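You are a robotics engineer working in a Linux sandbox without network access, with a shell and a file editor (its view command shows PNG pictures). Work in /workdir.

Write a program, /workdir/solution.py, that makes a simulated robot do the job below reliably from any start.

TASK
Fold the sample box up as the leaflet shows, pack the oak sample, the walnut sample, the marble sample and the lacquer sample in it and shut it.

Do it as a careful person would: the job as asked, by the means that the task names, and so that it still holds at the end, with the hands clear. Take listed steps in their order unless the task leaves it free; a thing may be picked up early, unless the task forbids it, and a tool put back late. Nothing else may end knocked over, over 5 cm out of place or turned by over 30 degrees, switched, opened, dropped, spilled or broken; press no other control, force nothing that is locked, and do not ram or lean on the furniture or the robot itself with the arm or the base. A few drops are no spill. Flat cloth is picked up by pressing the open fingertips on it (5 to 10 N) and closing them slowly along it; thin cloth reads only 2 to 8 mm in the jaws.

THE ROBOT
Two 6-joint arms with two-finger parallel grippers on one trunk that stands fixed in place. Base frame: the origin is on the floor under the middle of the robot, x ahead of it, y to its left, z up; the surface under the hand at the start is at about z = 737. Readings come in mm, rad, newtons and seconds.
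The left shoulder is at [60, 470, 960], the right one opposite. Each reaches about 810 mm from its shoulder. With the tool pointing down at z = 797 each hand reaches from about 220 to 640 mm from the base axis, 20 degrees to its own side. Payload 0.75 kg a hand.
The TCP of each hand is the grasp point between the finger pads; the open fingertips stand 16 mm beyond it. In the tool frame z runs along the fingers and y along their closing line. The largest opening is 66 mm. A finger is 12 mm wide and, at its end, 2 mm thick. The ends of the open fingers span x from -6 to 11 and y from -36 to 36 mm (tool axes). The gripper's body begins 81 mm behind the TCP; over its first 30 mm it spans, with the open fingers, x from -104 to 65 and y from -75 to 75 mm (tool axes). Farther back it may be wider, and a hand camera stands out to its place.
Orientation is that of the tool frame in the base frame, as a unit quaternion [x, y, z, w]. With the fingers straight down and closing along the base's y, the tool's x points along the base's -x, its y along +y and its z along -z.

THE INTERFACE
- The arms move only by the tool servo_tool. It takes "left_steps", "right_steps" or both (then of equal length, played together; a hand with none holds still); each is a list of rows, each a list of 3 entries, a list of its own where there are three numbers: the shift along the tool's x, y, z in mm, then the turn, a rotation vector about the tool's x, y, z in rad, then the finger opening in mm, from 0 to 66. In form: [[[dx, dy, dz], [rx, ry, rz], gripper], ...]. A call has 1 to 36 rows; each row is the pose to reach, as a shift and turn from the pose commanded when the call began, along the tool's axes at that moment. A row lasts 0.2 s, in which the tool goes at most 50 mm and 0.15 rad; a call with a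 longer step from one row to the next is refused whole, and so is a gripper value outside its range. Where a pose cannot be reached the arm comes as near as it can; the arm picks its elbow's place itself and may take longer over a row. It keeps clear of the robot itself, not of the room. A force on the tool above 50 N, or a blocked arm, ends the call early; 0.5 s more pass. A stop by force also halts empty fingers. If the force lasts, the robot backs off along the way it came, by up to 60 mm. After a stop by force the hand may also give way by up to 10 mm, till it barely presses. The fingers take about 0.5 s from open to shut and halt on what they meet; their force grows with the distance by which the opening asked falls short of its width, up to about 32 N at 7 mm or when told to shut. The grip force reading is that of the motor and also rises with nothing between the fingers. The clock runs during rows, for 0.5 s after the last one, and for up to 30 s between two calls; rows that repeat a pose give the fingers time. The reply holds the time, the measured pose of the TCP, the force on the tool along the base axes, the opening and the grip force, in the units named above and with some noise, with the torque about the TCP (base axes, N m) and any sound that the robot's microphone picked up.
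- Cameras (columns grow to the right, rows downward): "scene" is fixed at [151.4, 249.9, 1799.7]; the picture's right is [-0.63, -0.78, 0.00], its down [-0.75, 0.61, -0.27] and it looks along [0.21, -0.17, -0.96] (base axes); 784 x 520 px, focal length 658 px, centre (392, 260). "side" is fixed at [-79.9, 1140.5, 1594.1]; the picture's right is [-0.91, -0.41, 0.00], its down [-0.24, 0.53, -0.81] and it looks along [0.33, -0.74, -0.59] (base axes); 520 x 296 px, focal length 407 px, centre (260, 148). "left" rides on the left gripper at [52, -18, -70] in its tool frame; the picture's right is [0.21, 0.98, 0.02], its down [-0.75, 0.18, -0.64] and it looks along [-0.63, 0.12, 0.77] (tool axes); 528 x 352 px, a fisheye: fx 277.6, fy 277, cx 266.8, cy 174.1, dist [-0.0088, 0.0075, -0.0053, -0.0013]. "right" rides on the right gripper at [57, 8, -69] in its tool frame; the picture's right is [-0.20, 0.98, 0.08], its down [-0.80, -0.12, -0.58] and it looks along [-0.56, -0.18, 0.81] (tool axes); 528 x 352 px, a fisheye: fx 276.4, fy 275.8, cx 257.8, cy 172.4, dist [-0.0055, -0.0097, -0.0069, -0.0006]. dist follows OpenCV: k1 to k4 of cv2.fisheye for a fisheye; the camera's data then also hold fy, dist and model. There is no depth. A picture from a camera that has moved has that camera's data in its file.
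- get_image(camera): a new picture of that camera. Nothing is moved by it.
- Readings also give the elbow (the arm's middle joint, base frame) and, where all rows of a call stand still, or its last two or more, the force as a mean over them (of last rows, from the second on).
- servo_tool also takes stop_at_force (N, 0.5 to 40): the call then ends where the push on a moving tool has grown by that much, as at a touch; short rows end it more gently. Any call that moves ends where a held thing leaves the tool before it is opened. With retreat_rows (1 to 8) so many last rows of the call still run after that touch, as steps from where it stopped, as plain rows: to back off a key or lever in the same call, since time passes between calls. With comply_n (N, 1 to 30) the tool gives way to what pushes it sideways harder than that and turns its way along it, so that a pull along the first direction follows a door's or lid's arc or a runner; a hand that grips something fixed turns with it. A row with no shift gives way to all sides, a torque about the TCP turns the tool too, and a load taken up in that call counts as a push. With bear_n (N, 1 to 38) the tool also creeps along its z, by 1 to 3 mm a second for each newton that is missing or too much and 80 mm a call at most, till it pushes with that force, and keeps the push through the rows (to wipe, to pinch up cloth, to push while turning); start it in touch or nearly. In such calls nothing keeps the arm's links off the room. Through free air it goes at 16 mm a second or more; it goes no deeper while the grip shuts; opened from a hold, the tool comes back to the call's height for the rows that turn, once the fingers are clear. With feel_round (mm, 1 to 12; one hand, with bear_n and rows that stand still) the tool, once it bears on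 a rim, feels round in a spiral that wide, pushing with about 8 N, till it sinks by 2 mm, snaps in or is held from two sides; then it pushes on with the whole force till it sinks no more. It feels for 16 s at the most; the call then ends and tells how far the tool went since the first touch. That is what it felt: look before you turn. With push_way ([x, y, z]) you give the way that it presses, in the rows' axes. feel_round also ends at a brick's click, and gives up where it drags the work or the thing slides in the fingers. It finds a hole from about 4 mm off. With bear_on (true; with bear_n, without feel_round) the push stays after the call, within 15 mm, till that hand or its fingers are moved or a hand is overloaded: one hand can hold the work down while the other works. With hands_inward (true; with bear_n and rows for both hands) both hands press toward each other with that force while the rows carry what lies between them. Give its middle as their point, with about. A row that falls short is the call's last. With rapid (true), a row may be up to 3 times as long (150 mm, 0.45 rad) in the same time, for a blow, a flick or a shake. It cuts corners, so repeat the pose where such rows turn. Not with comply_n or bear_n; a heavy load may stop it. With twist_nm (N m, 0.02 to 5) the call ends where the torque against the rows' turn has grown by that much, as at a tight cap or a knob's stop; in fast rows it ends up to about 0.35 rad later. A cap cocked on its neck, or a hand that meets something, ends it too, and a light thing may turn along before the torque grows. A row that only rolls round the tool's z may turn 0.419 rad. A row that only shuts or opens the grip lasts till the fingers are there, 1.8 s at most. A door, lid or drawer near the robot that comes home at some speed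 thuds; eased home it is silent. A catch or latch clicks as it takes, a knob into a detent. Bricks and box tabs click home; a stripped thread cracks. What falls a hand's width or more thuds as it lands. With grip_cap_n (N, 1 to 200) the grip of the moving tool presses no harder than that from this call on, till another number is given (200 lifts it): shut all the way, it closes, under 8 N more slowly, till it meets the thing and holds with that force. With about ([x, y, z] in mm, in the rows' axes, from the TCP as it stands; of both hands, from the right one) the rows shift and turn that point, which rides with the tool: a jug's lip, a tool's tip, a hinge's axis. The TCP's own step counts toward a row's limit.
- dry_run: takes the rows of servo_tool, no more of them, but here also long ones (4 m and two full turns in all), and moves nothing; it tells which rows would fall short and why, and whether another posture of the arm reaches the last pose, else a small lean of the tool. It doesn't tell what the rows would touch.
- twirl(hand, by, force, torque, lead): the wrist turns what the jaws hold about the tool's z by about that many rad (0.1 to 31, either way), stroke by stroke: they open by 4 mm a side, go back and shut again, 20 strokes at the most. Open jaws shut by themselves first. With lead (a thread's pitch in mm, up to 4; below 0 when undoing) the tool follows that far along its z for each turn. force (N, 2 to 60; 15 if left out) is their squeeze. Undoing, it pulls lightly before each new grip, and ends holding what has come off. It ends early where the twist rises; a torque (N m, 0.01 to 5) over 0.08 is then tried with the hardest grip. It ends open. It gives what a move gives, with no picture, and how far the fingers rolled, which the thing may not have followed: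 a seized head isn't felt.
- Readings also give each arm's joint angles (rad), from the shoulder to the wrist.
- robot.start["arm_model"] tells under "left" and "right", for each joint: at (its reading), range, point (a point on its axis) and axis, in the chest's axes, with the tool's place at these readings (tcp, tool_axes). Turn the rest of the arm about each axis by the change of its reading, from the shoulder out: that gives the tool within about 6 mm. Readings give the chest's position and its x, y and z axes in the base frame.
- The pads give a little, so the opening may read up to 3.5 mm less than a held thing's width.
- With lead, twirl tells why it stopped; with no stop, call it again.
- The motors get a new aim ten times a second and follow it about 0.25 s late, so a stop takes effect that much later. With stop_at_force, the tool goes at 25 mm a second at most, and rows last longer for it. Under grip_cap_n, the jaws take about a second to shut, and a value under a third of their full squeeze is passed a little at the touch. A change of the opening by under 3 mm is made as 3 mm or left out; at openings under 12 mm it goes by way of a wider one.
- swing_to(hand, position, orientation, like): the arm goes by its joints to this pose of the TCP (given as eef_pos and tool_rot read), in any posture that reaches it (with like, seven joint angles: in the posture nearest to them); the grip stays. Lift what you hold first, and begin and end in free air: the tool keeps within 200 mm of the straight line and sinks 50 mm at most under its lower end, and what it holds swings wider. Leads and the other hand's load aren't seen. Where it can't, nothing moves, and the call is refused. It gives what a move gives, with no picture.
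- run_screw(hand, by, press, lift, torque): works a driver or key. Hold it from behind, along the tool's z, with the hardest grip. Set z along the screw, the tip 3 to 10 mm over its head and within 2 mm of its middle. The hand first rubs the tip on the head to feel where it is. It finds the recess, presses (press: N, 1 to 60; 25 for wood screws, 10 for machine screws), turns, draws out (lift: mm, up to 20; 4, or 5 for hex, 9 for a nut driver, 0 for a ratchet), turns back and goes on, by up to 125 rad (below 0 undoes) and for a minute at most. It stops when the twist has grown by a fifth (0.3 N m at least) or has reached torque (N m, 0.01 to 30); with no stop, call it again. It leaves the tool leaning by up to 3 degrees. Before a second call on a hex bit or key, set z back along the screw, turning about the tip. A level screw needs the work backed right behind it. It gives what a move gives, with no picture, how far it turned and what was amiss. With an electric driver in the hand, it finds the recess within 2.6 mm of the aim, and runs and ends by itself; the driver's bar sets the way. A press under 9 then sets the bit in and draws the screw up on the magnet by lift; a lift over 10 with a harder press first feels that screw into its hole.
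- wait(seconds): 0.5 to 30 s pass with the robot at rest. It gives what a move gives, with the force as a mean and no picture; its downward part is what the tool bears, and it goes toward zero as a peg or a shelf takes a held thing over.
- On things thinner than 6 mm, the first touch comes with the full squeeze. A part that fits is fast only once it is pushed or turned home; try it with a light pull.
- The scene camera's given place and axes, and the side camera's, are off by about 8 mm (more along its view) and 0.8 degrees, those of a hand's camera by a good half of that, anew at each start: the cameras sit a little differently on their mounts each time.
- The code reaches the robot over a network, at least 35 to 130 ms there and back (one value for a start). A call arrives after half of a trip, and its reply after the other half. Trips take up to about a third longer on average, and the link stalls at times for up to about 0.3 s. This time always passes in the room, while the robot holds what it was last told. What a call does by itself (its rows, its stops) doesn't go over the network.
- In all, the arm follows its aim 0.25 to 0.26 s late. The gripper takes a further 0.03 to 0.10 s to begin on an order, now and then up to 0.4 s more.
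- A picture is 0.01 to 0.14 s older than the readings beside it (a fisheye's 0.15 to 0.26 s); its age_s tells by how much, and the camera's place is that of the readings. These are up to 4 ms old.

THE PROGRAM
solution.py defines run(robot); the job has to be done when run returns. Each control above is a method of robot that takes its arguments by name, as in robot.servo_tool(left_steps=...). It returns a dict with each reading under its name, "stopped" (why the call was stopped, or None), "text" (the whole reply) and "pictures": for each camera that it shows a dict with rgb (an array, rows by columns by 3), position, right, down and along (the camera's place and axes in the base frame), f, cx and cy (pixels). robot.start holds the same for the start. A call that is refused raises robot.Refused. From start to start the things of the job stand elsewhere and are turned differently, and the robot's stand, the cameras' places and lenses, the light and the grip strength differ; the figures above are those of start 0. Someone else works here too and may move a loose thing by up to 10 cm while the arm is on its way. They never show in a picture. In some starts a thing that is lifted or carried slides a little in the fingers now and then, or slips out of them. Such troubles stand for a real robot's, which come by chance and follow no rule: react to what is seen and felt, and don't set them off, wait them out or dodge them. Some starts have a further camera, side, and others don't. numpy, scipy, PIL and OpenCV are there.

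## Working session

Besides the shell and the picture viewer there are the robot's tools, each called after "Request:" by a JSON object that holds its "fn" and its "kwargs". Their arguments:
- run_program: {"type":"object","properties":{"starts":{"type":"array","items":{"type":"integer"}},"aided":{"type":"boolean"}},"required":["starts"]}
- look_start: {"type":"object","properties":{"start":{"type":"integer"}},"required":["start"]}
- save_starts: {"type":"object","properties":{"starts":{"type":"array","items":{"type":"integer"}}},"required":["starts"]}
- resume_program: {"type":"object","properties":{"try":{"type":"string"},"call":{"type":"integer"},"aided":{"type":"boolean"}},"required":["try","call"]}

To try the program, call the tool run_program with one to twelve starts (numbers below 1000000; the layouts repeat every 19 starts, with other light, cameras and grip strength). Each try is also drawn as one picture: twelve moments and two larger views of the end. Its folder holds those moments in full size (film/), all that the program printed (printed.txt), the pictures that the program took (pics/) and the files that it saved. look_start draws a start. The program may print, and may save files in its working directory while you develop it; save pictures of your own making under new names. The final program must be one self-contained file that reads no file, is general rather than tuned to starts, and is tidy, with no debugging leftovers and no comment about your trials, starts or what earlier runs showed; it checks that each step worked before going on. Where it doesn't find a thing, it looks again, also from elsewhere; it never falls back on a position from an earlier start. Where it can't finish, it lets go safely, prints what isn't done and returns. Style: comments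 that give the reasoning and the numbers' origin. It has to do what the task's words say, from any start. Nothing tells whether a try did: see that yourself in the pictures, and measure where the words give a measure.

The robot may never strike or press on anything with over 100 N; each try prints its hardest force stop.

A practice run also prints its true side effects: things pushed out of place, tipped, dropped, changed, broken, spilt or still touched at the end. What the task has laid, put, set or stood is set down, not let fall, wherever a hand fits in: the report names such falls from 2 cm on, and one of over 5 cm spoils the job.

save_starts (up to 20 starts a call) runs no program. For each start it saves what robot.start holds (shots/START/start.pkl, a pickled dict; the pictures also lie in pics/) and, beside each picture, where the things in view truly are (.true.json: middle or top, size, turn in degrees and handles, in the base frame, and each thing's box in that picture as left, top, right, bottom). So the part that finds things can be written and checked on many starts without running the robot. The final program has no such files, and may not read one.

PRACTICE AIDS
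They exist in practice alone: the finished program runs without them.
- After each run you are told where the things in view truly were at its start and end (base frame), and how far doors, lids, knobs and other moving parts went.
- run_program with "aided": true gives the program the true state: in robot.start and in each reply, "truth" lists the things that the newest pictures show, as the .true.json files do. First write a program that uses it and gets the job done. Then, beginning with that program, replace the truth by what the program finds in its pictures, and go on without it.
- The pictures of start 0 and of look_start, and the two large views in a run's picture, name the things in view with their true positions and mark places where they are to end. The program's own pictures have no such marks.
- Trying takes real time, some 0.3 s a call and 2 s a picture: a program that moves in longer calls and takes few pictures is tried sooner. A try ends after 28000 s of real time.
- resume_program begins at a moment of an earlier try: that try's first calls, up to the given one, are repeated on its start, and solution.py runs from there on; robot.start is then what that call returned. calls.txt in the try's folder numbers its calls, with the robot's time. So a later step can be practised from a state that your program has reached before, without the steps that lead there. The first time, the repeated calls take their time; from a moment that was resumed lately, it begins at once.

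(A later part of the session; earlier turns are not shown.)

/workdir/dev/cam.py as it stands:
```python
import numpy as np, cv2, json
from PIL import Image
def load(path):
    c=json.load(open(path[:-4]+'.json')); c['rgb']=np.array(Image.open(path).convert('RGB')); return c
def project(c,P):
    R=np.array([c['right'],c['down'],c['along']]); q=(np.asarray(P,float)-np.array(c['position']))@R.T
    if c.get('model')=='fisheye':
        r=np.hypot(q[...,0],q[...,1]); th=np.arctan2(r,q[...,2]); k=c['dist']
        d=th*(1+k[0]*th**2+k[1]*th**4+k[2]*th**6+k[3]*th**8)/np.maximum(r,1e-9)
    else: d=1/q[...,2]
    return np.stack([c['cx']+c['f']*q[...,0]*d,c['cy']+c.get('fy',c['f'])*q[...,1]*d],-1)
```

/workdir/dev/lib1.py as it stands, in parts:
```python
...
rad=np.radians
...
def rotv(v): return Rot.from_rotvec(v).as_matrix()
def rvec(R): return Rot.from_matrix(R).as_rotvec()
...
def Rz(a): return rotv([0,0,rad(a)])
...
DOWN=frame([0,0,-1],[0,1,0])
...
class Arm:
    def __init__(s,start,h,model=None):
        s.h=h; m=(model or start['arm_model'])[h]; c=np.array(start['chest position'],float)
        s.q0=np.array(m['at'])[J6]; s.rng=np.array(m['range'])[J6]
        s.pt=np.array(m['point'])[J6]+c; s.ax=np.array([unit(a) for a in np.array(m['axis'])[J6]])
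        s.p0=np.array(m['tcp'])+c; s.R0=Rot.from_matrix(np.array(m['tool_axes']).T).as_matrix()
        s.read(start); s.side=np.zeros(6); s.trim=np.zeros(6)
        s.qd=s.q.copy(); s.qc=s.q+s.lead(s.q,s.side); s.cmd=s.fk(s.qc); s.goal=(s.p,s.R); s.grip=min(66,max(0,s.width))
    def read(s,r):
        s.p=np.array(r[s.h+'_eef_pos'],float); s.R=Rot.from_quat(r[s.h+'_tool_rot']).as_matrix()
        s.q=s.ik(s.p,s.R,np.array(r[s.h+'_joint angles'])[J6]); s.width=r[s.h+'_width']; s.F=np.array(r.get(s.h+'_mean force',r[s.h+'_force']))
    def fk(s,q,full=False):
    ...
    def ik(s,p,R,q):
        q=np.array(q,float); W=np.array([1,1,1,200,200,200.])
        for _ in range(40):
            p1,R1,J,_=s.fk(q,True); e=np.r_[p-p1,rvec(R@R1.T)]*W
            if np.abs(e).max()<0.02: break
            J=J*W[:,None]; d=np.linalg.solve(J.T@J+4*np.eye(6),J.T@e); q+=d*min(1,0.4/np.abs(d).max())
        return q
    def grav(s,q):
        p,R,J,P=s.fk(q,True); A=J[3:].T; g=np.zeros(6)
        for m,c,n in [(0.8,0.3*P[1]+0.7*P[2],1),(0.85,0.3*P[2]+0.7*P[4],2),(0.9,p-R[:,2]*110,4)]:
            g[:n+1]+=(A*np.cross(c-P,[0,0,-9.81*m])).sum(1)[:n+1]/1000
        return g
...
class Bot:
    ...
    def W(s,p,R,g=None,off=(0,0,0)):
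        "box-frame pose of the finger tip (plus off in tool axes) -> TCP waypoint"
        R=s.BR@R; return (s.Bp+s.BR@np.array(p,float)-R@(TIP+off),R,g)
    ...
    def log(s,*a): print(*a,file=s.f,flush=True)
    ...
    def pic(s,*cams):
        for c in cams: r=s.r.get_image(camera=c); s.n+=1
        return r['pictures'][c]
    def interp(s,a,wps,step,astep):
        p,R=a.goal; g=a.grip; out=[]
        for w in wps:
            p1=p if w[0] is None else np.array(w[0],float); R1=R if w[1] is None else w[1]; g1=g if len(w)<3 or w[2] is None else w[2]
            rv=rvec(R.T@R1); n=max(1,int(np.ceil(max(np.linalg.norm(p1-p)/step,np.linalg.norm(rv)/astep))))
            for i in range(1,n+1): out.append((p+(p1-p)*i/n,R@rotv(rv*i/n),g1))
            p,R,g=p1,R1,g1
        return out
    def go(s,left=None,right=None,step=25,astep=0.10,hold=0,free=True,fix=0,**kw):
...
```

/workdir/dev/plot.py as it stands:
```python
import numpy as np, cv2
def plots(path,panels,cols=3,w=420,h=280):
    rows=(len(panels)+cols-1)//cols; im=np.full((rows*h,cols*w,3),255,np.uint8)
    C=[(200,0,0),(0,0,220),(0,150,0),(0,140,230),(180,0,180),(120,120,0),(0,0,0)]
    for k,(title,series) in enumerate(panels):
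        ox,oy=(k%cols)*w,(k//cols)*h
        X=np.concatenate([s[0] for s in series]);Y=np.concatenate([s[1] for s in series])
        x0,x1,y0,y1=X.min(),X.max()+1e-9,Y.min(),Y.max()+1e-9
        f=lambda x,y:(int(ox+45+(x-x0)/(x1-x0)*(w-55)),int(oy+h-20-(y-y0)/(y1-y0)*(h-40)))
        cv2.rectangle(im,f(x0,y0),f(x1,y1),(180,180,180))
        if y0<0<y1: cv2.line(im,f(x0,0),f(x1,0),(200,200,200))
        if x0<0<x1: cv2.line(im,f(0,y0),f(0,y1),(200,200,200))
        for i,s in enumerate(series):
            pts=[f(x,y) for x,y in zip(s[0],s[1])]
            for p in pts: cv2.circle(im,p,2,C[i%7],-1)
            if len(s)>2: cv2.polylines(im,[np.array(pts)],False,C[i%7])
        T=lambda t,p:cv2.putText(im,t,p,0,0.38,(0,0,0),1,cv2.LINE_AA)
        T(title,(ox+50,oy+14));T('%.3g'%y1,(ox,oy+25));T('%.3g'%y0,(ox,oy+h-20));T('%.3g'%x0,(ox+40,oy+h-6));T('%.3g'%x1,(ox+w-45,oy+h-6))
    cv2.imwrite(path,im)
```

View /workdir/tmp/s.png

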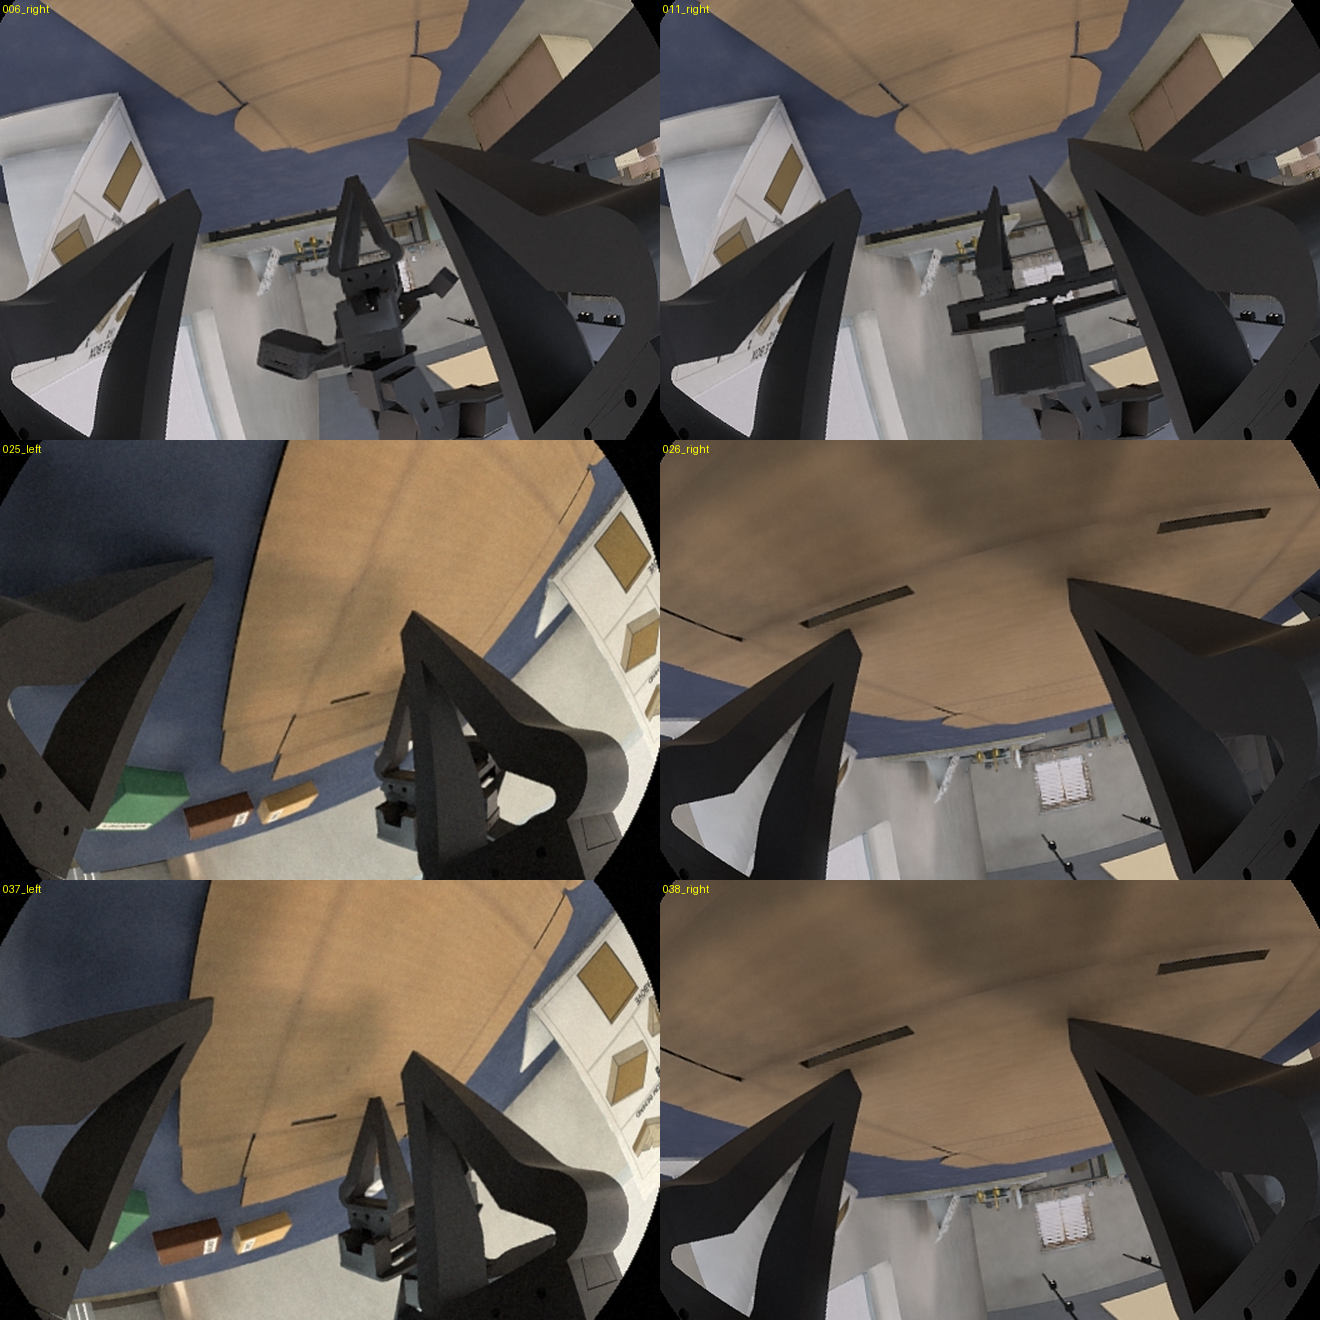

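```bash
cd /workdir; cat > tmp/g.py <<'E'
import sys; sys.path.insert(0,'dev')
from cam import *
exec(open('dev/lib1.py').read())
BR=Rz(7);Bp=np.array([481,33,733.]); s=2.8; ims=[]
for f,dy in(('006',-12),('011',0)):
    c=load(f'runs/005_start13/pics/{f}_right.png')
    xx,zz=np.meshgrid(np.arange(-120,130,1/s),np.arange(260,-20,-1/s))
    P=np.stack([xx,0*xx+120+dy,zz+120],-1)@BR.T+Bp
    uv=project(c,P).astype(np.float32); im=cv2.remap(c['rgb'],uv[...,0],uv[...,1],cv2.INTER_CUBIC)
    im=(255*(im/255.)**0.6).astype(np.uint8)
    for x in range(-120,130,20): cv2.line(im,(int((x+120)*s),0),(int((x+120)*s),2000),(255,255,0)); cv2.putText(im,str(x),(int((x+120)*s),12),0,0.4,(255,0,0))
    for z in range(0,260,20): cv2.line(im,(0,int((260-z)*s)),(2000,int((260-z)*s)),(255,255,0)); cv2.putText(im,str(z),(0,int((260-z)*s)),0,0.4,(255,0,0))
    ims.append(im)
Image.fromarray(np.hstack(ims)).save('tmp/s.png')
E
python3 tmp/g.py
```

```text
(no output)
```

View /workdir/tmp/s.png

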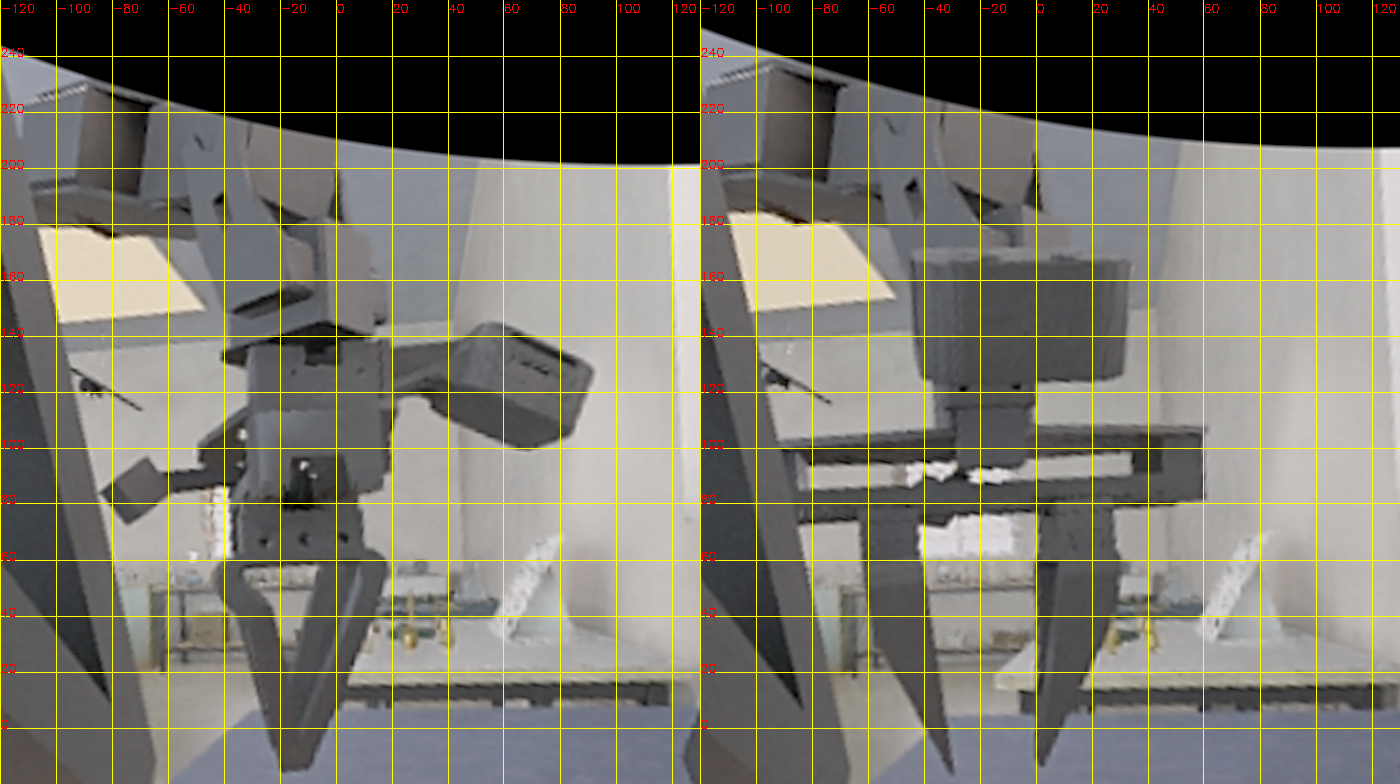

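```bash
cd /workdir; cat > dev/e4.py <<'E'
def run(robot):
    b=Bot(robot); W=b.W; rs=np.random.RandomState(2); log=[]
    park={'left':([400,520,1000],DOWN,66),'right':([400,-450,1000],DOWN,66)}
    for h,o,sg in(('left','right',1),('right','left',-1)):
        b.go(**{o:[park[o]]}); a=b.A[h]; n=0
        while n<30:
            R=rotv([rad(-sg*rs.uniform(-15,50)),rad(rs.uniform(-45,35)),0])@Rz(-sg*rs.uniform(-60,200))@DOWN
            w=W([rs.uniform(-70,70),rs.uniform(-120,120),rs.uniform(40,170)],R,66)
            q=a.qd; ok=True
            for p,Q,g in b.interp(a,[w],25,0.1):
                q=a.ik(p,Q,q); ok&=np.linalg.norm(a.fk(q)[0]-p)<0.5 and (q>a.rng[:,0]+0.12).all() and (q<a.rng[:,1]-0.12).all() and abs(q[4])>0.25 and q[2]>0.3
            if not ok: continue
            n+=1; b.go(**{h:[w]},hold=2); c=b.pic(h)
            log.append(dict(h=h,cam=c,q=a.q.copy(),p=a.p,R=a.R,side=a.side.copy(),goal=a.goal,width=a.width))
        for g in(30,0):
            b.go(**{h:[W([0,0,30],DOWN,g)]},hold=5); c=b.pic(h)
            log.append(dict(h=h,cam=c,q=a.q.copy(),p=a.p,R=a.R,side=a.side.copy(),goal=a.goal,width=a.width))
        b.go(**{h:[W([0,0,200],DOWN,66)]})
    pickle.dump((log,robot.start),open('log.pkl','wb'))
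E
cat dev/lib1.py dev/e4.py > solution.py
```

```text
(no output)
```

Request:
{"fn": "run_program", "kwargs": {"starts": [13,4,2], "aided": true}}

```text
start 13: the program crashed; ended at 135 s after 66 calls; force stops 0; side effects: none; picture: runs/006_start13/film.png
truly, at the start (base frame, mm): sample box middle [481.0, 33.0, 735.0], turned 7.0 degrees; oak sample middle [460.0, -227.0, 742.0], turned -83.0 degrees; sample box inside top [480.0, 34.0, 736.0], turned 7.0 degrees; walnut sample middle [374.0, -199.0, 742.0], turned 96.0 degrees; marble sample middle [605.0, -163.0, 742.0], turned -25.0 degrees; lacquer sample middle [304.0, -123.0, 742.0], turned -31.0 degrees; sample box inner wall middle [500.0, -131.0, 735.0], turned to 0.0 degrees (shut 90.0, open 0.0); sample box left side middle [366.0, 19.0, 735.0], turned to -0.0 degrees (shut 90.0, open 0.0); sample box left back ear middle [353.0, 128.0, 735.0], turned to 0.0 degrees (shut 90.0, open 0.0); sample box wall top middle [497.0, -105.0, 735.0], turned to 0.0 degrees (shut 90.0, open 0.0); sample box left front ear middle [379.0, -93.0, 735.0], turned to -0.0 degrees (shut 90.0, open 0.0); sample box front wall middle [494.0, -77.0, 735.0], turned to 0.0 degrees (shut 90.0, open 0.0); sample box back wall middle [467.0, 143.0, 735.0], turned to -0.0 degrees (shut 90.0, open 0.0); sample box left lid wing middle [350.0, 238.0, 735.0], turned to 0.0 degrees (shut 90.0, open 0.0); sample box right front ear middle [609.0, -65.0, 735.0], turned to 0.0 degrees (shut 90.0, open 0.0); sample box lid middle [455.0, 247.0, 735.0], turned to 0.0 degrees (shut 90.0, open 0.0)
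truly, at the end (base frame, mm): sample box middle [481.0, 33.0, 735.0], turned 7.0 degrees; oak sample middle [460.0, -227.0, 742.0], turned -83.0 degrees; sample box inside top [480.0, 34.0, 736.0], turned 7.0 degrees; walnut sample middle [374.0, -199.0, 742.0], turned 96.0 degrees; marble sample middle [605.0, -163.0, 742.0], turned -25.0 degrees; lacquer sample middle [304.0, -123.0, 742.0], turned -31.0 degrees; sample box back wall middle [467.0, 143.0, 735.0], turned to -0.0 degrees (shut 90.0, open 0.0); sample box left side middle [366.0, 19.0, 735.0], turned to -0.0 degrees (shut 90.0, open 0.0); sample box front wall middle [494.0, -77.0, 735.0], turned to 0.0 degrees (shut 90.0, open 0.0); sample box right side middle [595.0, 46.0, 735.0], turned to 0.0 degrees (shut 90.0, open 0.0); sample box wall top middle [497.0, -105.0, 735.0], turned to 0.0 degrees (shut 90.0, open 0.0); sample box left back ear middle [353.0, 128.0, 735.0], turned to 0.0 degrees (shut 90.0, open 0.0); sample box left front ear middle [379.0, -93.0, 735.0], turned to -0.0 degrees (shut 90.0, open 0.0); sample box right back ear middle [582.0, 156.0, 735.0], turned to 0.0 degrees (shut 90.0, open 0.0); sample box right front ear middle [609.0, -65.0, 735.0], turned to 0.0 degrees (shut 90.0, open 0.0); sample box inner wall middle [500.0, -131.0, 735.0], turned to 0.0 degrees (shut 90.0, open 0.0)
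truly, parts that move: sample box inner wall turns from 90 (shut) to 0 (open) degrees: 0 at the start, 0 to 0 on the way, 0 at the end; sample box left side turns from 90 (shut) to 0 (open) degrees: -0 at the start, -0 to -0 on the way, -0 at the end; sample box left back ear turns from 90 (shut) to 0 (open) degrees: 0 at the start, 0 to 0 on the way, 0 at the end; sample box wall top turns from 90 (shut) to 0 (open) degrees: 0 at the start, 0 to 0 on the way, 0 at the end; sample box left front ear turns from 90 (shut) to 0 (open) degrees: -0 at the start, -0 to -0 on the way, -0 at the end; sample box front wall turns from 90 (shut) to 0 (open) degrees: 0 at the start, 0 to 0 on the way, 0 at the end; sample box back wall turns from 90 (shut) to 0 (open) degrees: -0 at the start, -0 to -0 on the way, -0 at the end; sample box left lid wing turns from 90 (shut) to 0 (open) degrees: 0 at the start, 0 to 0 on the way, 0 at the end
Traceback (most recent call last):
  File "solution.py", line 132, in run
    b.go(**{h:[W([0,0,200],DOWN,66)]})
    ~~~~^^^^^^^^^^^^^^^^^^^^^^^^^^^^^^
  File "solution.py", line 100, in go
    s.last=s.r.servo_tool(**args,**kw); s.n+=1
           ~~~~~~~~~~~~~~^^^^^^^^^^^^^
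Refused: row 5 steps farther than a row can; nothing moved

start 4: the program ran to its end; ended at 283 s after 132 calls; force stops 0; side effects: none; picture: runs/006_start4/film.png
truly, at the start (base frame, mm): sample box middle [411.0, 119.0, 733.0], turned 6.0 degrees; oak sample middle [558.0, -128.0, 740.0], turned 19.0 degrees; sample box inside top [411.0, 120.0, 734.0], turned 6.0 degrees; walnut sample middle [422.0, -217.0, 740.0], turned -43.0 degrees; marble sample middle [517.0, -280.0, 740.0], turned -156.0 degrees; lacquer sample middle [331.0, -157.0, 740.0], turned 121.0 degrees; sample box left front ear middle [309.0, -6.0, 733.0], turned to -0.0 degrees (shut 90.0, open 0.0); sample box left side middle [296.0, 105.0, 733.0], turned to 0.0 degrees (shut 90.0, open 0.0); sample box front wall middle [424.0, 8.0, 733.0], turned to -0.0 degrees (shut 90.0, open 0.0); sample box wall top middle [427.0, -19.0, 733.0], turned to -0.0 degrees (shut 90.0, open 0.0); sample box inner wall middle [430.0, -45.0, 733.0], turned to 0.0 degrees (shut 90.0, open 0.0); sample box left back ear middle [284.0, 215.0, 733.0], turned to 0.0 degrees (shut 90.0, open 0.0); sample box back wall middle [399.0, 229.0, 733.0], turned to -0.0 degrees (shut 90.0, open 0.0); sample box right front ear middle [539.0, 20.0, 733.0], turned to -0.0 degrees (shut 90.0, open 0.0); sample box right side middle [526.0, 132.0, 733.0], turned to 0.0 degrees (shut 90.0, open 0.0); sample box left lid wing middle [281.0, 325.0, 733.0], turned to 0.0 degrees (shut 90.0, open 0.0)
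truly, at the end (base frame, mm): sample box middle [411.0, 119.0, 733.0], turned 6.0 degrees; oak sample middle [558.0, -128.0, 740.0], turned 19.0 degrees; sample box inside top [411.0, 120.0, 734.0], turned 6.0 degrees; walnut sample middle [422.0, -217.0, 740.0], turned -43.0 degrees; marble sample middle [517.0, -280.0, 740.0], turned -156.0 degrees; lacquer sample middle [331.0, -157.0, 740.0], turned 121.0 degrees; sample box left front ear middle [309.0, -6.0, 733.0], turned to -0.0 degrees (shut 90.0, open 0.0); sample box front wall middle [424.0, 8.0, 733.0], turned to -0.0 degrees (shut 90.0, open 0.0); sample box wall top middle [427.0, -19.0, 733.0], turned to -0.0 degrees (shut 90.0, open 0.0); sample box left side middle [296.0, 105.0, 733.0], turned to 0.0 degrees (shut 90.0, open 0.0); sample box inner wall middle [430.0, -45.0, 733.0], turned to 0.0 degrees (shut 90.0, open 0.0); sample box right front ear middle [539.0, 20.0, 733.0], turned to -0.0 degrees (shut 90.0, open 0.0); sample box right side middle [526.0, 132.0, 733.0], turned to 0.0 degrees (shut 90.0, open 0.0); sample box left back ear middle [284.0, 215.0, 733.0], turned to 0.0 degrees (shut 90.0, open 0.0); sample box back wall middle [399.0, 229.0, 733.0], turned to -0.0 degrees (shut 90.0, open 0.0); sample box lid flap middle [375.0, 434.0, 733.0], turned to 0.0 degrees (shut 90.0, open 0.0)
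truly, parts that move: sample box left front ear turns from 90 (shut) to 0 (open) degrees: -0 at the start, -0 to -0 on the way, -0 at the end; sample box left side turns from 90 (shut) to 0 (open) degrees: 0 at the start, 0 to 0 on the way, 0 at the end; sample box front wall turns from 90 (shut) to 0 (open) degrees: -0 at the start, -0 to -0 on the way, -0 at the end; sample box wall top turns from 90 (shut) to 0 (open) degrees: -0 at the start, -0 to -0 on the way, -0 at the end; sample box inner wall turns from 90 (shut) to 0 (open) degrees: 0 at the start, 0 to 0 on the way, 0 at the end; sample box left back ear turns from 90 (shut) to 0 (open) degrees: 0 at the start, 0 to 0 on the way, 0 at the end; sample box back wall turns from 90 (shut) to 0 (open) degrees: -0 at the start, -0 to -0 on the way, -0 at the end; sample box right front ear turns from 90 (shut) to 0 (open) degrees: -0 at the start, -0 to -0 on the way, -0 at the end

start 2: the program ran to its end; ended at 292 s after 132 calls; force stops 0; side effects: none; picture: runs/006_start2/film.png
truly, at the start (base frame, mm): sample box middle [481.0, 190.0, 733.0], turned 13.0 degrees; oak sample middle [457.0, -168.0, 740.0], turned -19.0 degrees; sample box inside top [480.0, 191.0, 734.0], turned 13.0 degrees; walnut sample middle [305.0, -159.0, 740.0], turned 94.0 degrees; marble sample middle [531.0, -239.0, 740.0], turned -91.0 degrees; lacquer sample middle [364.0, -62.0, 740.0], turned -152.0 degrees; sample box left side middle [368.0, 165.0, 733.0], turned to 0.0 degrees (shut 90.0, open 0.0); sample box left front ear middle [392.0, 55.0, 733.0], turned to -0.0 degrees (shut 90.0, open 0.0); sample box left back ear middle [344.0, 272.0, 733.0], turned to 0.0 degrees (shut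 90.0, open 0.0); sample box front wall middle [505.0, 82.0, 733.0], turned to -0.0 degrees (shut 90.0, open 0.0); sample box wall top middle [511.0, 55.0, 733.0], turned to -0.0 degrees (shut 90.0, open 0.0); sample box inner wall middle [517.0, 29.0, 733.0], turned to 0.0 degrees (shut 90.0, open 0.0); sample box back wall middle [457.0, 298.0, 733.0], turned to -0.0 degrees (shut 90.0, open 0.0); sample box left lid wing middle [330.0, 381.0, 733.0], turned to 0.0 degrees (shut 90.0, open 0.0); sample box right side middle [594.0, 215.0, 733.0], turned to 0.0 degrees (shut 90.0, open 0.0); sample box right front ear middle [618.0, 105.0, 733.0], turned to -0.0 degrees (shut 90.0, open 0.0)
truly, at the end (base frame, mm): sample box middle [481.0, 190.0, 733.0], turned 13.0 degrees; oak sample middle [457.0, -168.0, 740.0], turned -19.0 degrees; sample box inside top [480.0, 191.0, 734.0], turned 13.0 degrees; walnut sample middle [305.0, -159.0, 740.0], turned 94.0 degrees; marble sample middle [531.0, -239.0, 740.0], turned -91.0 degrees; lacquer sample middle [364.0, -62.0, 740.0], turned -152.0 degrees; sample box inner wall middle [517.0, 29.0, 733.0], turned to 0.0 degrees (shut 90.0, open 0.0); sample box wall top middle [511.0, 55.0, 733.0], turned to -0.0 degrees (shut 90.0, open 0.0); sample box front wall middle [505.0, 82.0, 733.0], turned to -0.0 degrees (shut 90.0, open 0.0); sample box left front ear middle [392.0, 55.0, 733.0], turned to -0.0 degrees (shut 90.0, open 0.0); sample box right front ear middle [618.0, 105.0, 733.0], turned to -0.0 degrees (shut 90.0, open 0.0); sample box left side middle [368.0, 165.0, 733.0], turned to 0.0 degrees (shut 90.0, open 0.0); sample box right side middle [594.0, 215.0, 733.0], turned to 0.0 degrees (shut 90.0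, open 0.0); leaflet middle [810.0, 102.0, 864.0], turned -95.0 degrees; sample box back wall middle [457.0, 298.0, 733.0], turned to -0.0 degrees (shut 90.0, open 0.0); sample box left back ear middle [344.0, 272.0, 733.0], turned to 0.0 degrees (shut 90.0, open 0.0)
truly, parts that move: sample box left side turns from 90 (shut) to 0 (open) degrees: 0 at the start, 0 to 0 on the way, 0 at the end; sample box left front ear turns from 90 (shut) to 0 (open) degrees: -0 at the start, -0 to -0 on the way, -0 at the end; sample box left back ear turns from 90 (shut) to 0 (open) degrees: 0 at the start, 0 to 0 on the way, 0 at the end; sample box front wall turns from 90 (shut) to 0 (open) degrees: -0 at the start, -0 to -0 on the way, -0 at the end; sample box wall top turns from 90 (shut) to 0 (open) degrees: -0 at the start, -0 to -0 on the way, -0 at the end; sample box inner wall turns from 90 (shut) to 0 (open) degrees: 0 at the start, 0 to 0 on the way, 0 at the end; sample box back wall turns from 90 (shut) to 0 (open) degrees: -0 at the start, -0 to -0 on the way, -0 at the end; sample box left lid wing turns from 90 (shut) to 0 (open) degrees: 0 at the start, 0 to 0 on the way, 0 at the end
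```

```bash
cd /workdir; cat > dev/vis0.py <<'E'
from scipy.optimize import least_squares
from scipy import ndimage as ndi
HALF=[(0,-188.5),(32,-188.5),(35,-191),(65,-191),(68,-188.5),(86.5,-188.5),(86.5,-135),None,(93.5,-135),(93.5,-142),(126,-142),(137.5,-123),(137.5,-84),None,(139.5,-83),(139.5,83),None,(137.5,84),(137.5,120),(127,137),(94,137),None,
      (88,140),(97,143),(106,151),(115,162),(127,182),(127,275),(88,288),None,(82,298),(70,336),(0,336)]
def outline(step=4):
    P=[];N=[];I=[]
    for k,(a,b) in enumerate(zip(HALF[:-1],HALF[1:])):
        if a is None or b is None: continue
        a=np.array(a,float);b=np.array(b,float);L=np.linalg.norm(b-a); d=(b-a)/L
        if L<6: continue
        for t in np.linspace(2.5,L-2.5,max(1,int(L/step))):
            for sx in(1,-1): P.append([sx*(a+d*t)[0],(a+d*t)[1],3]);N.append([sx*d[1],-d[0],0]);I.append((k,sx,t/L))
    return np.array(P),np.array(N),np.array(I)
def proj(c,q):
    if c.get('model')=='fisheye':
        r=np.hypot(q[...,0],q[...,1]); th=np.arctan2(r,q[...,2]); k=c['dist']; t2=np.minimum(th,1.3)**2
        d=th*(1+t2*(k[0]+t2*(k[1]+t2*(k[2]+t2*k[3]))))/np.maximum(r,1e-9)
    else: d=1/np.maximum(q[...,2],1e-3)
    return np.stack([c['cx']+c['f']*q[...,0]*d,c['cy']+c.get('fy',c['f'])*q[...,1]*d],-1)
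def campose(c): return np.array(c['position'],float),Rot.from_matrix(np.array([c['right'],c['down'],c['along']]).T).as_matrix()
def fingermask(c,mp,mR,w,m=4):
    H,Wd=c['rgb'].shape[:2]; M=np.zeros((H,Wd),np.uint8)
    hs=np.r_[-m,np.arange(0,100,6)]
    for sg in(1,-1):
        prev=None
        for h in hs:
            x=np.interp(h,[0,55,70,95],[6,22,31,25])+m; t=np.interp(h,[0,45,70,95],[2,20,25,25])+m
            ring=np.array([[sx*x,sg*(w/2+y),16-h] for sx in(1,0,-1) for y in(-m,t/2,t)])
            uv=proj(c,(ring-mp)@mR)
            if prev is not None: cv2.fillConvexPoly(M,cv2.convexHull(np.clip(np.vstack([uv,prev]),-2000,2000).astype(np.int32)),1)
            prev=uv
    yy,xx=np.mgrid[:H,:Wd]; M[np.hypot(xx-c['cx'],yy-c['cy'])>1.0*c['f']]=1
    M[:2]=1;M[-2:]=1;M[:,:2]=1;M[:,-2:]=1
    return M
def samp(im,uv,b=0): return cv2.remap(im,uv[...,0].astype(np.float32),uv[...,1].astype(np.float32),cv2.INTER_LINEAR,borderMode=cv2.BORDER_CONSTANT,borderValue=b)
def edges(c,F,M,p,R,P,N,L):
    uv=proj(c,(P-p)@R); Tn=np.cross([0,0,1],N); t=proj(c,(P+Tn*0.5-p)@R)-uv; t/=np.linalg.norm(t,axis=1)[:,None]+1e-9
    n=np.column_stack([t[:,1],-t[:,0]]); n*=np.sign((n*(proj(c,(P+N*0.5-p)@R)-uv)).sum(1))[:,None]
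    k=np.arange(-L-4,L+4.1,0.5); S=uv[:,None]+n[:,None]*k[None,:,None]
    f=samp(F,S); bad=samp(M.astype(np.float32),S,1)>0
    ch=f[...,0]; lu=f[...,1]
    sc=(ch[:,:-16]-ch[:,16:]); g=(lu[:,6:-10]-lu[:,10:-6]); ok=~(bad[:,:-16]|bad[:,16:])&(sc>0.35)
    s=np.where(ok,g*sc,0); j=s.argmax(1); i=np.arange(len(j)); good=(s[i,j]>3)&(j>0)&(j<s.shape[1]-1)
    j=np.clip(j,1,s.shape[1]-2); a,b,cc=g[i,j-1],g[i,j],g[i,j+1]
    d=k[8:-8][j]+0.5*np.clip(0.5*(a-cc)/np.minimum(a-2*b+cc,-1e-6),-1,1)
    return good,uv+n*d[:,None],n
def feat(c):
    im=cv2.GaussianBlur(c['rgb'].astype(np.float32),(0,0),0.8)
    return np.dstack([np.log((im[...,0]+8)/(im[...,2]+8)),im[...,0]])
def fitcam(c,M,p,R,P,N):
    F=feat(c); x=np.zeros(6); pose=lambda x:(p+x[:3],rotv(x[3:])@R)
    for L in(35,20,10,5,3):
        good,uv,n=edges(c,F,M,*pose(x),P,N,L)
        def res(x):
            q,Q=pose(x); r=((proj(c,(P[good]-q)@Q)-uv[good])*n[good]).sum(1); s=L/6
            return np.r_[np.sign(r)*np.sqrt(np.log1p((r/s)**2)),x[:3]/12,x[3:]/0.1]
        o=least_squares(res,x,x_scale=[1,1,1,.005,.005,.005]); x=o.x
    q,Q=pose(x); r=((proj(c,(P[good]-q)@Q)-uv[good])*n[good]).sum(1)
    return q,Q,dict(good=good,uv=uv,n=n,r=r,H=o.jac.T@o.jac)
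E
cat > tmp/cal.py <<'E'
exec(open('dev/lib1.py').read()); exec(open('dev/vis0.py').read())
P,N,I=outline(); out={}; ims=[]
for d in('runs/006_start4','runs/006_start2'):
    log,st=pickle.load(open(d+'/log.pkl','rb'))
    T={t['name']:t for t in st['truth']}; b=T['sample box']
    a=np.array(T['sample box back wall']['centre'])-T['sample box inner wall']['handles'][0]
    BR=Rz(np.degrees(np.arctan2(a[1],a[0]))-90);Bp=np.array(b['centre'][:2]+[b['foot_top_z'][0]])
    for k,l in enumerate(log):
        c=l['cam']; p,R=campose(c); mp=l['R'].T@(p-l['p']); mR=l['R'].T@R
        M=fingermask(c,mp,mR,l['width'])
        q,Q,info=fitcam(c,M,BR.T@(p-Bp),BR.T@R,P,N)
        l.update(info,cp=Bp+BR@q,cR=BR@Q,mp=mp,mR=mR,bq=q,bQ=Q)
        tR=l['cR']@mR.T; tp=l['cp']-tR@mp
        if k%8==0: print(k,l['h'],info['good'].sum(),np.median(abs(info['r'])).round(2),'dTCP',(tp-l['p']).round(1),'drot',np.degrees(rvec(tR@l['R'].T)).round(1),'sd',np.sqrt(np.diag(np.linalg.inv(info['H'])))[:3].round(1),mp.round(1))
        if k%22==3:
            im=c['rgb'].copy(); im[M>0]//=2
            for u in proj(c,(P-q)@Q): cv2.circle(im,tuple(np.clip(u,-99,999).round().astype(int).tolist()),1,(255,0,0),-1)
            ims.append(im)
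        c=dict(c); del c['rgb']; l['cam']=c
    out[d]=(log,{k:v for k,v in st.items() if k!='pictures'},Bp,BR)
pickle.dump(out,open('tmp/cal.pkl','wb'))
cv2.imwrite('tmp/s.png',np.vstack([np.hstack(ims[:3]),np.hstack(ims[3:6])])[...,::-1])
E
time python3 tmp/cal.py
```

```text
0 left 95 0.07 dTCP [-4.5 10.   9.4] drot [-0.5 -0.3 -0.1] sd [4.5 5.1 2.2] [ 56.2  -8.9 -67.6]
8 left 85 0.15 dTCP [ 0.6 13.4  6.6] drot [-1.8  1.1  0.3] sd [2.3 2.4 1.1] [ 56.2  -8.8 -67.4]
16 left 116 0.14 dTCP [0.2 3.1 7.7] drot [-0.1  1.5 -0.7] sd [1.  0.9 0.5] [ 56.3  -9.1 -67.2]
24 left 140 0.22 dTCP [-0.2  3.7  6. ] drot [0.6 1.8 0.1] sd [1.2 0.9 0.5] [ 56.2  -8.8 -67.1]
32 right 138 0.16 dTCP [-2.9  4.7  4.5] drot [-0.  -2.2  1.5] sd [0.6 0.6 0.3] [ 54.4  17.6 -68.7]
40 right 171 0.12 dTCP [-5.5  7.3  4.9] drot [ 0.5 -3.6  0.8] sd [0.4 0.3 0.3] [ 54.6  17.8 -68.7]
48 right 144 0.1 dTCP [-9.5  6.6 -0.3] drot [-0.3 -2.4  1. ] sd [1.1 0.5 0.6] [ 54.5  17.7 -69.2]
56 right 186 0.15 dTCP [-10.6   8.6   4.3] drot [ 0.6 -3.3  1. ] sd [0.8 1.3 0.8] [ 54.7  17.5 -68.9]
0 left 73 0.08 dTCP [-0.6  6.5  6.8] drot [ 2.  -0.8 -1.3] sd [4.7 5.2 2.2] [ 54.5 -13.6 -70.4]
8 left 66 0.13 dTCP [-1.6 10.6  0.9] drot [-2.4  0.2 -1.8] sd [3.  2.3 1. ] [ 54.9 -13.7 -70.5]
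16 left 111 0.13 dTCP [ 3.9 -5.3  3.1] drot [ 2.6  1.8 -1.1] sd [2.4 2.3 1.3] [ 54.9 -13.8 -70.7]
24 left 63 0.07 dTCP [ 6.3 -2.7  3.4] drot [-1.3  0.3 -5.6] sd [3.5 2.6 1.9] [ 55.1 -13.5 -70.6]
32 right 78 0.14 dTCP [-9.9  1.6 10.2] drot [-0.8 -0.5  0.9] sd [2.  1.1 3.5] [ 52.9   8.1 -68.3]
40 right 24 0.14 dTCP [-1.5  6.7 -3.1] drot [-1.2  0.2  1.2] sd [11.  10.  11.1] [ 54.4   8.  -67. ]
48 right 155 0.15 dTCP [-13.3  -2.6   0.9] drot [-0.7 -0.8  1.5] sd [0.7 1.3 1.3] [ 53.9   8.1 -67.4]
56 right 178 0.11 dTCP [-13.8  -2.8   4.9] drot [-0.7 -0.2  1.2] sd [1.1 0.8 1.4] [ 53.9   8.5 -67.5]
real	0m5.093s
user	0m4.854s
sys	0m0.312s
```

View /workdir/tmp/s.png

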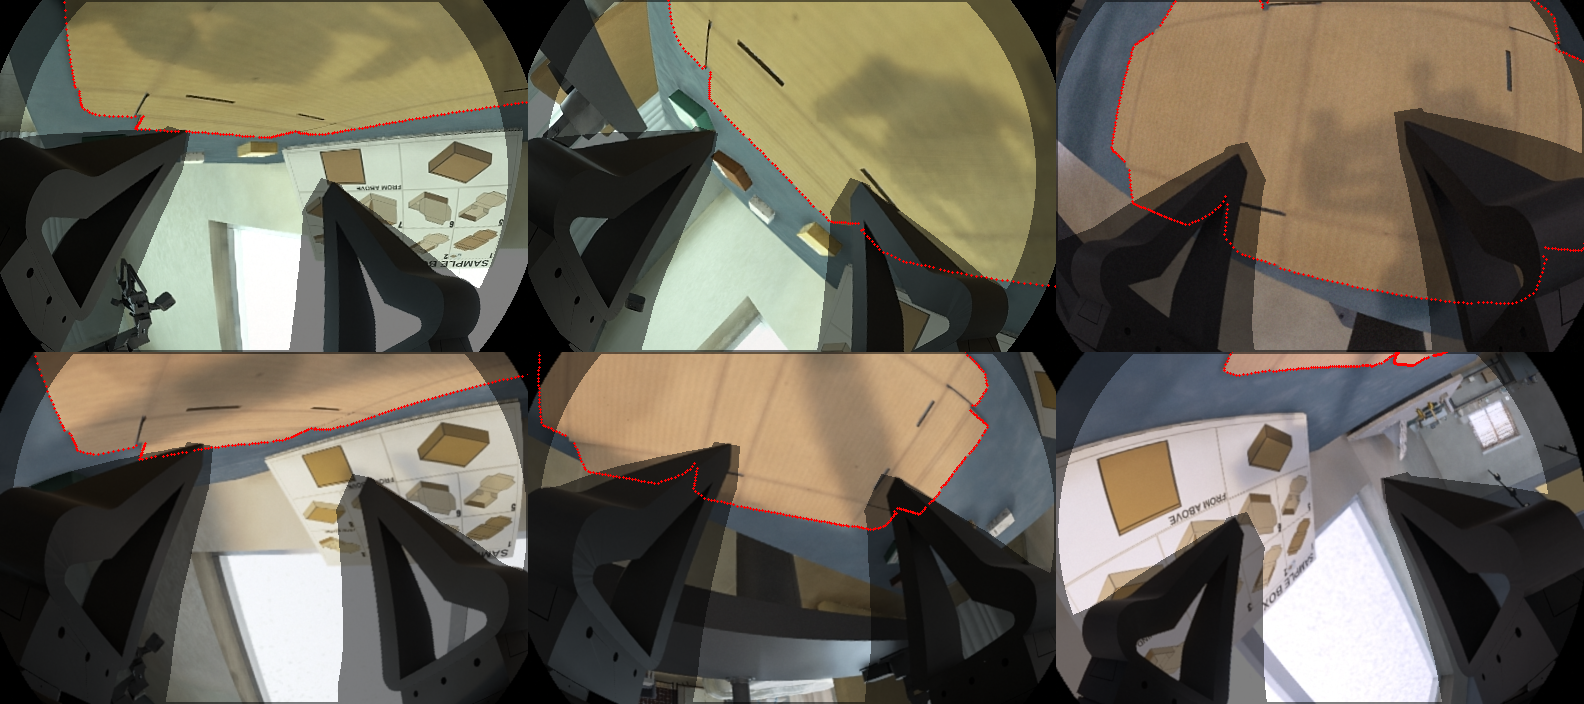

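```bash
cd /workdir; cat > tmp/cal2.py <<'E'
exec(open('dev/lib1.py').read()); exec(open('dev/vis0.py').read())
import sys
P,N,I=outline(); out=pickle.load(open('tmp/cal.pkl','rb'))
def skew(r): return np.array([[0,-r[2],r[1]],[r[2],0,-r[0]],[-r[1],r[0],0]])
from plot import plots
PAN=[]
for d,(log,st,Bp,BR) in out.items():
  for h in('left','right'):
    a=Arm(st,h); Ls=[l for l in log if l['h']==h and l['good'].sum()>50]
    blocks=[];ys=[];Ws=[]
    for l in Ls:
        p,R=campose(l['cam']); _,_,J,Pj=a.fk(l['q'],True); A=J[3:].T
        Jc=np.vstack([np.cross(A,p-Pj).T,A.T]); g=a.grav(l['q'])
        B=np.eye(6); B[:3,3:]=-skew(p-Pj[1]); Mo=np.zeros((6,6)); Mo[:3,:3]=l['R']; Mo[3:,3:]=l['R']
        l['g']=g;l['Jc']=Jc
        blocks.append(dict(off=Jc,flex=(Jc*g)[:,1:5],back=(Jc*np.tanh(g/0.1))[:,3:5],side=Jc*l['side'],mount=Mo,base=B,baset=B[:,:3],scale=Jc*(l['q']-a.q0),sin=np.hstack([Jc*np.sin(l['q']),Jc*np.cos(l['q'])]),sin2=np.hstack([Jc*np.sin(2*l['q']),Jc*np.cos(2*l['q'])])))
        ys.append(np.r_[l['cp']-p,rvec(l['cR']@R.T)])
        T=np.kron(np.eye(2),BR); C=T@np.linalg.inv(l['H'])@T.T+np.diag([.3,.3,.3,.001,.001,.001])**2
        Ws.append(np.linalg.cholesky(np.linalg.inv(C)).T)
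    pri=dict(off=[.05]*6,flex=[.05]*4,back=[.03]*2,side=[.03]*6,mount=[4,4,4,.008,.008,.008],base=[5,5,5,.01,.01,.01],baset=[1,1,1],scale=[.03]*6,sin=[.03]*12,sin2=[.03]*12)
    print(d,h)
    for names in(['off','mount'],['off','mount','flex'],['off','mount','flex','base'],['off','mount','flex','back'],['off','mount','flex','side'],['off','mount','flex','scale'],['off','mount','flex','sin'],['off','mount','flex','back','side','sin','base'],['off','mount','flex','back','side']):
        X=[np.hstack([b[n] for n in names]) for b in blocks]; s=np.concatenate([pri[n] for n in names]); w=np.ones(len(X))
        for it in range(4):
            A=np.vstack([k*W@x for k,W,x in zip(w,Ws,X)]+[np.diag(1/s)]); y=np.concatenate([k*W@v for k,W,v in zip(w,Ws,ys)]+[0*s])
            x=np.linalg.lstsq(A,y,rcond=None)[0]; r=np.array([W@(v-m@x) for W,v,m in zip(Ws,ys,X)]); e=np.sqrt((r**2).mean(1)); w=np.minimum(1,2*np.median(e)/e)
        print('  ',names,np.median(e).round(2),e.max().round(1))
    i=0
    for n in names: print('      ',n,x[i:i+len(pri[n])].round(4)); i+=len(pri[n])
E
PYTHONPATH=dev python3 tmp/cal2.py
```

```text
Traceback (most recent call last):
  File "/workdir/tmp/cal2.py", line 1, in <module>
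    exec(open('dev/lib1.py').read()); exec(open('dev/vis0.py').read())
    ~~~~^^^^^^^^^^^^^^^^^^^^^^^^^^^^
  File "<string>", line 2, in <module>
ModuleNotFoundError: No module named 'cv2'
```

```bash
cd /workdir; sed -i '/from plot import/d' tmp/cal2.py; python3 tmp/cal2.py
```

```text
runs/006_start4 left
   ['off', 'mount'] 2.03 8.4
   ['off', 'mount', 'flex'] 1.86 8.5
   ['off', 'mount', 'flex', 'base'] 1.52 8.5
   ['off', 'mount', 'flex', 'back'] 1.86 8.4
   ['off', 'mount', 'flex', 'side'] 1.89 8.3
   ['off', 'mount', 'flex', 'scale'] 1.79 8.3
   ['off', 'mount', 'flex', 'sin'] 1.71 8.1
   ['off', 'mount', 'flex', 'back', 'side', 'sin', 'base'] 1.39 8.4
   ['off', 'mount', 'flex', 'back', 'side'] 1.89 8.3
       off [-0.     0.017 -0.017 -0.003  0.026  0.004]
       mount [-0.566 -0.87  -7.031  0.007 -0.005 -0.   ]
       flex [-0.001  0.    -0.004 -0.001]
       back [0.001 0.   ]
       side [-0.    -0.001 -0.    -0.     0.    -0.001]
runs/006_start4 right
   ['off', 'mount'] 1.24 5.5
   ['off', 'mount', 'flex'] 1.37 5.5
   ['off', 'mount', 'flex', 'base'] 1.09 4.8
   ['off', 'mount', 'flex', 'back'] 1.37 5.5
   ['off', 'mount', 'flex', 'side'] 1.38 5.4
   ['off', 'mount', 'flex', 'scale'] 1.44 5.2
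   ['off', 'mount', 'flex', 'sin'] 1.39 5.2
   ['off', 'mount', 'flex', 'back', 'side', 'sin', 'base'] 1.16 4.4
   ['off', 'mount', 'flex', 'back', 'side'] 1.47 5.3
       off [ 0.021  0.009 -0.004 -0.056 -0.013  0.029]
       mount [ 1.666  3.23  -3.428  0.007 -0.005 -0.   ]
       flex [-0.    -0.001  0.001 -0.001]
       back [-0.002 -0.   ]
       side [-0.    -0.001 -0.001  0.     0.     0.001]
runs/006_start2 left
   ['off', 'mount'] 2.49 4.2
   ['off', 'mount', 'flex'] 2.36 4.2
   ['off', 'mount', 'flex', 'base'] 1.83 3.7
   ['off', 'mount', 'flex', 'back'] 2.37 4.2
   ['off', 'mount', 'flex', 'side'] 2.36 4.0
   ['off', 'mount', 'flex', 'scale'] 2.1 3.6
   ['off', 'mount', 'flex', 'sin'] 2.12 3.7
   ['off', 'mount', 'flex', 'back', 'side', 'sin', 'base'] 1.79 3.7
   ['off', 'mount', 'flex', 'back', 'side'] 2.37 4.0
       off [-0.     0.029 -0.027 -0.01   0.032 -0.034]
       mount [-3.748 -0.466 -2.293  0.006 -0.002  0.002]
       flex [-0.001  0.001 -0.003  0.002]
       back [-0.001 -0.001]
       side [-0.    -0.    -0.    -0.001 -0.    -0.001]
runs/006_start2 right
   ['off', 'mount'] 2.19 4.7
   ['off', 'mount', 'flex'] 1.98 4.7
   ['off', 'mount', 'flex', 'base'] 1.77 5.0
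   ['off', 'mount', 'flex', 'back'] 1.98 4.7
   ['off', 'mount', 'flex', 'side'] 1.96 4.7
   ['off', 'mount', 'flex', 'scale'] 1.92 4.6
   ['off', 'mount', 'flex', 'sin'] 1.88 4.6
   ['off', 'mount', 'flex', 'back', 'side', 'sin', 'base'] 1.68 4.8
   ['off', 'mount', 'flex', 'back', 'side'] 1.96 4.6
       off [ 0.007  0.025 -0.021 -0.022  0.013  0.005]
       mount [ 1.607  4.65  -8.647 -0.    -0.003 -0.001]
       flex [-0.002  0.003  0.001 -0.   ]
       back [0.001 0.001]
       side [-0.  0.  0.  0.  0.  0.]
```

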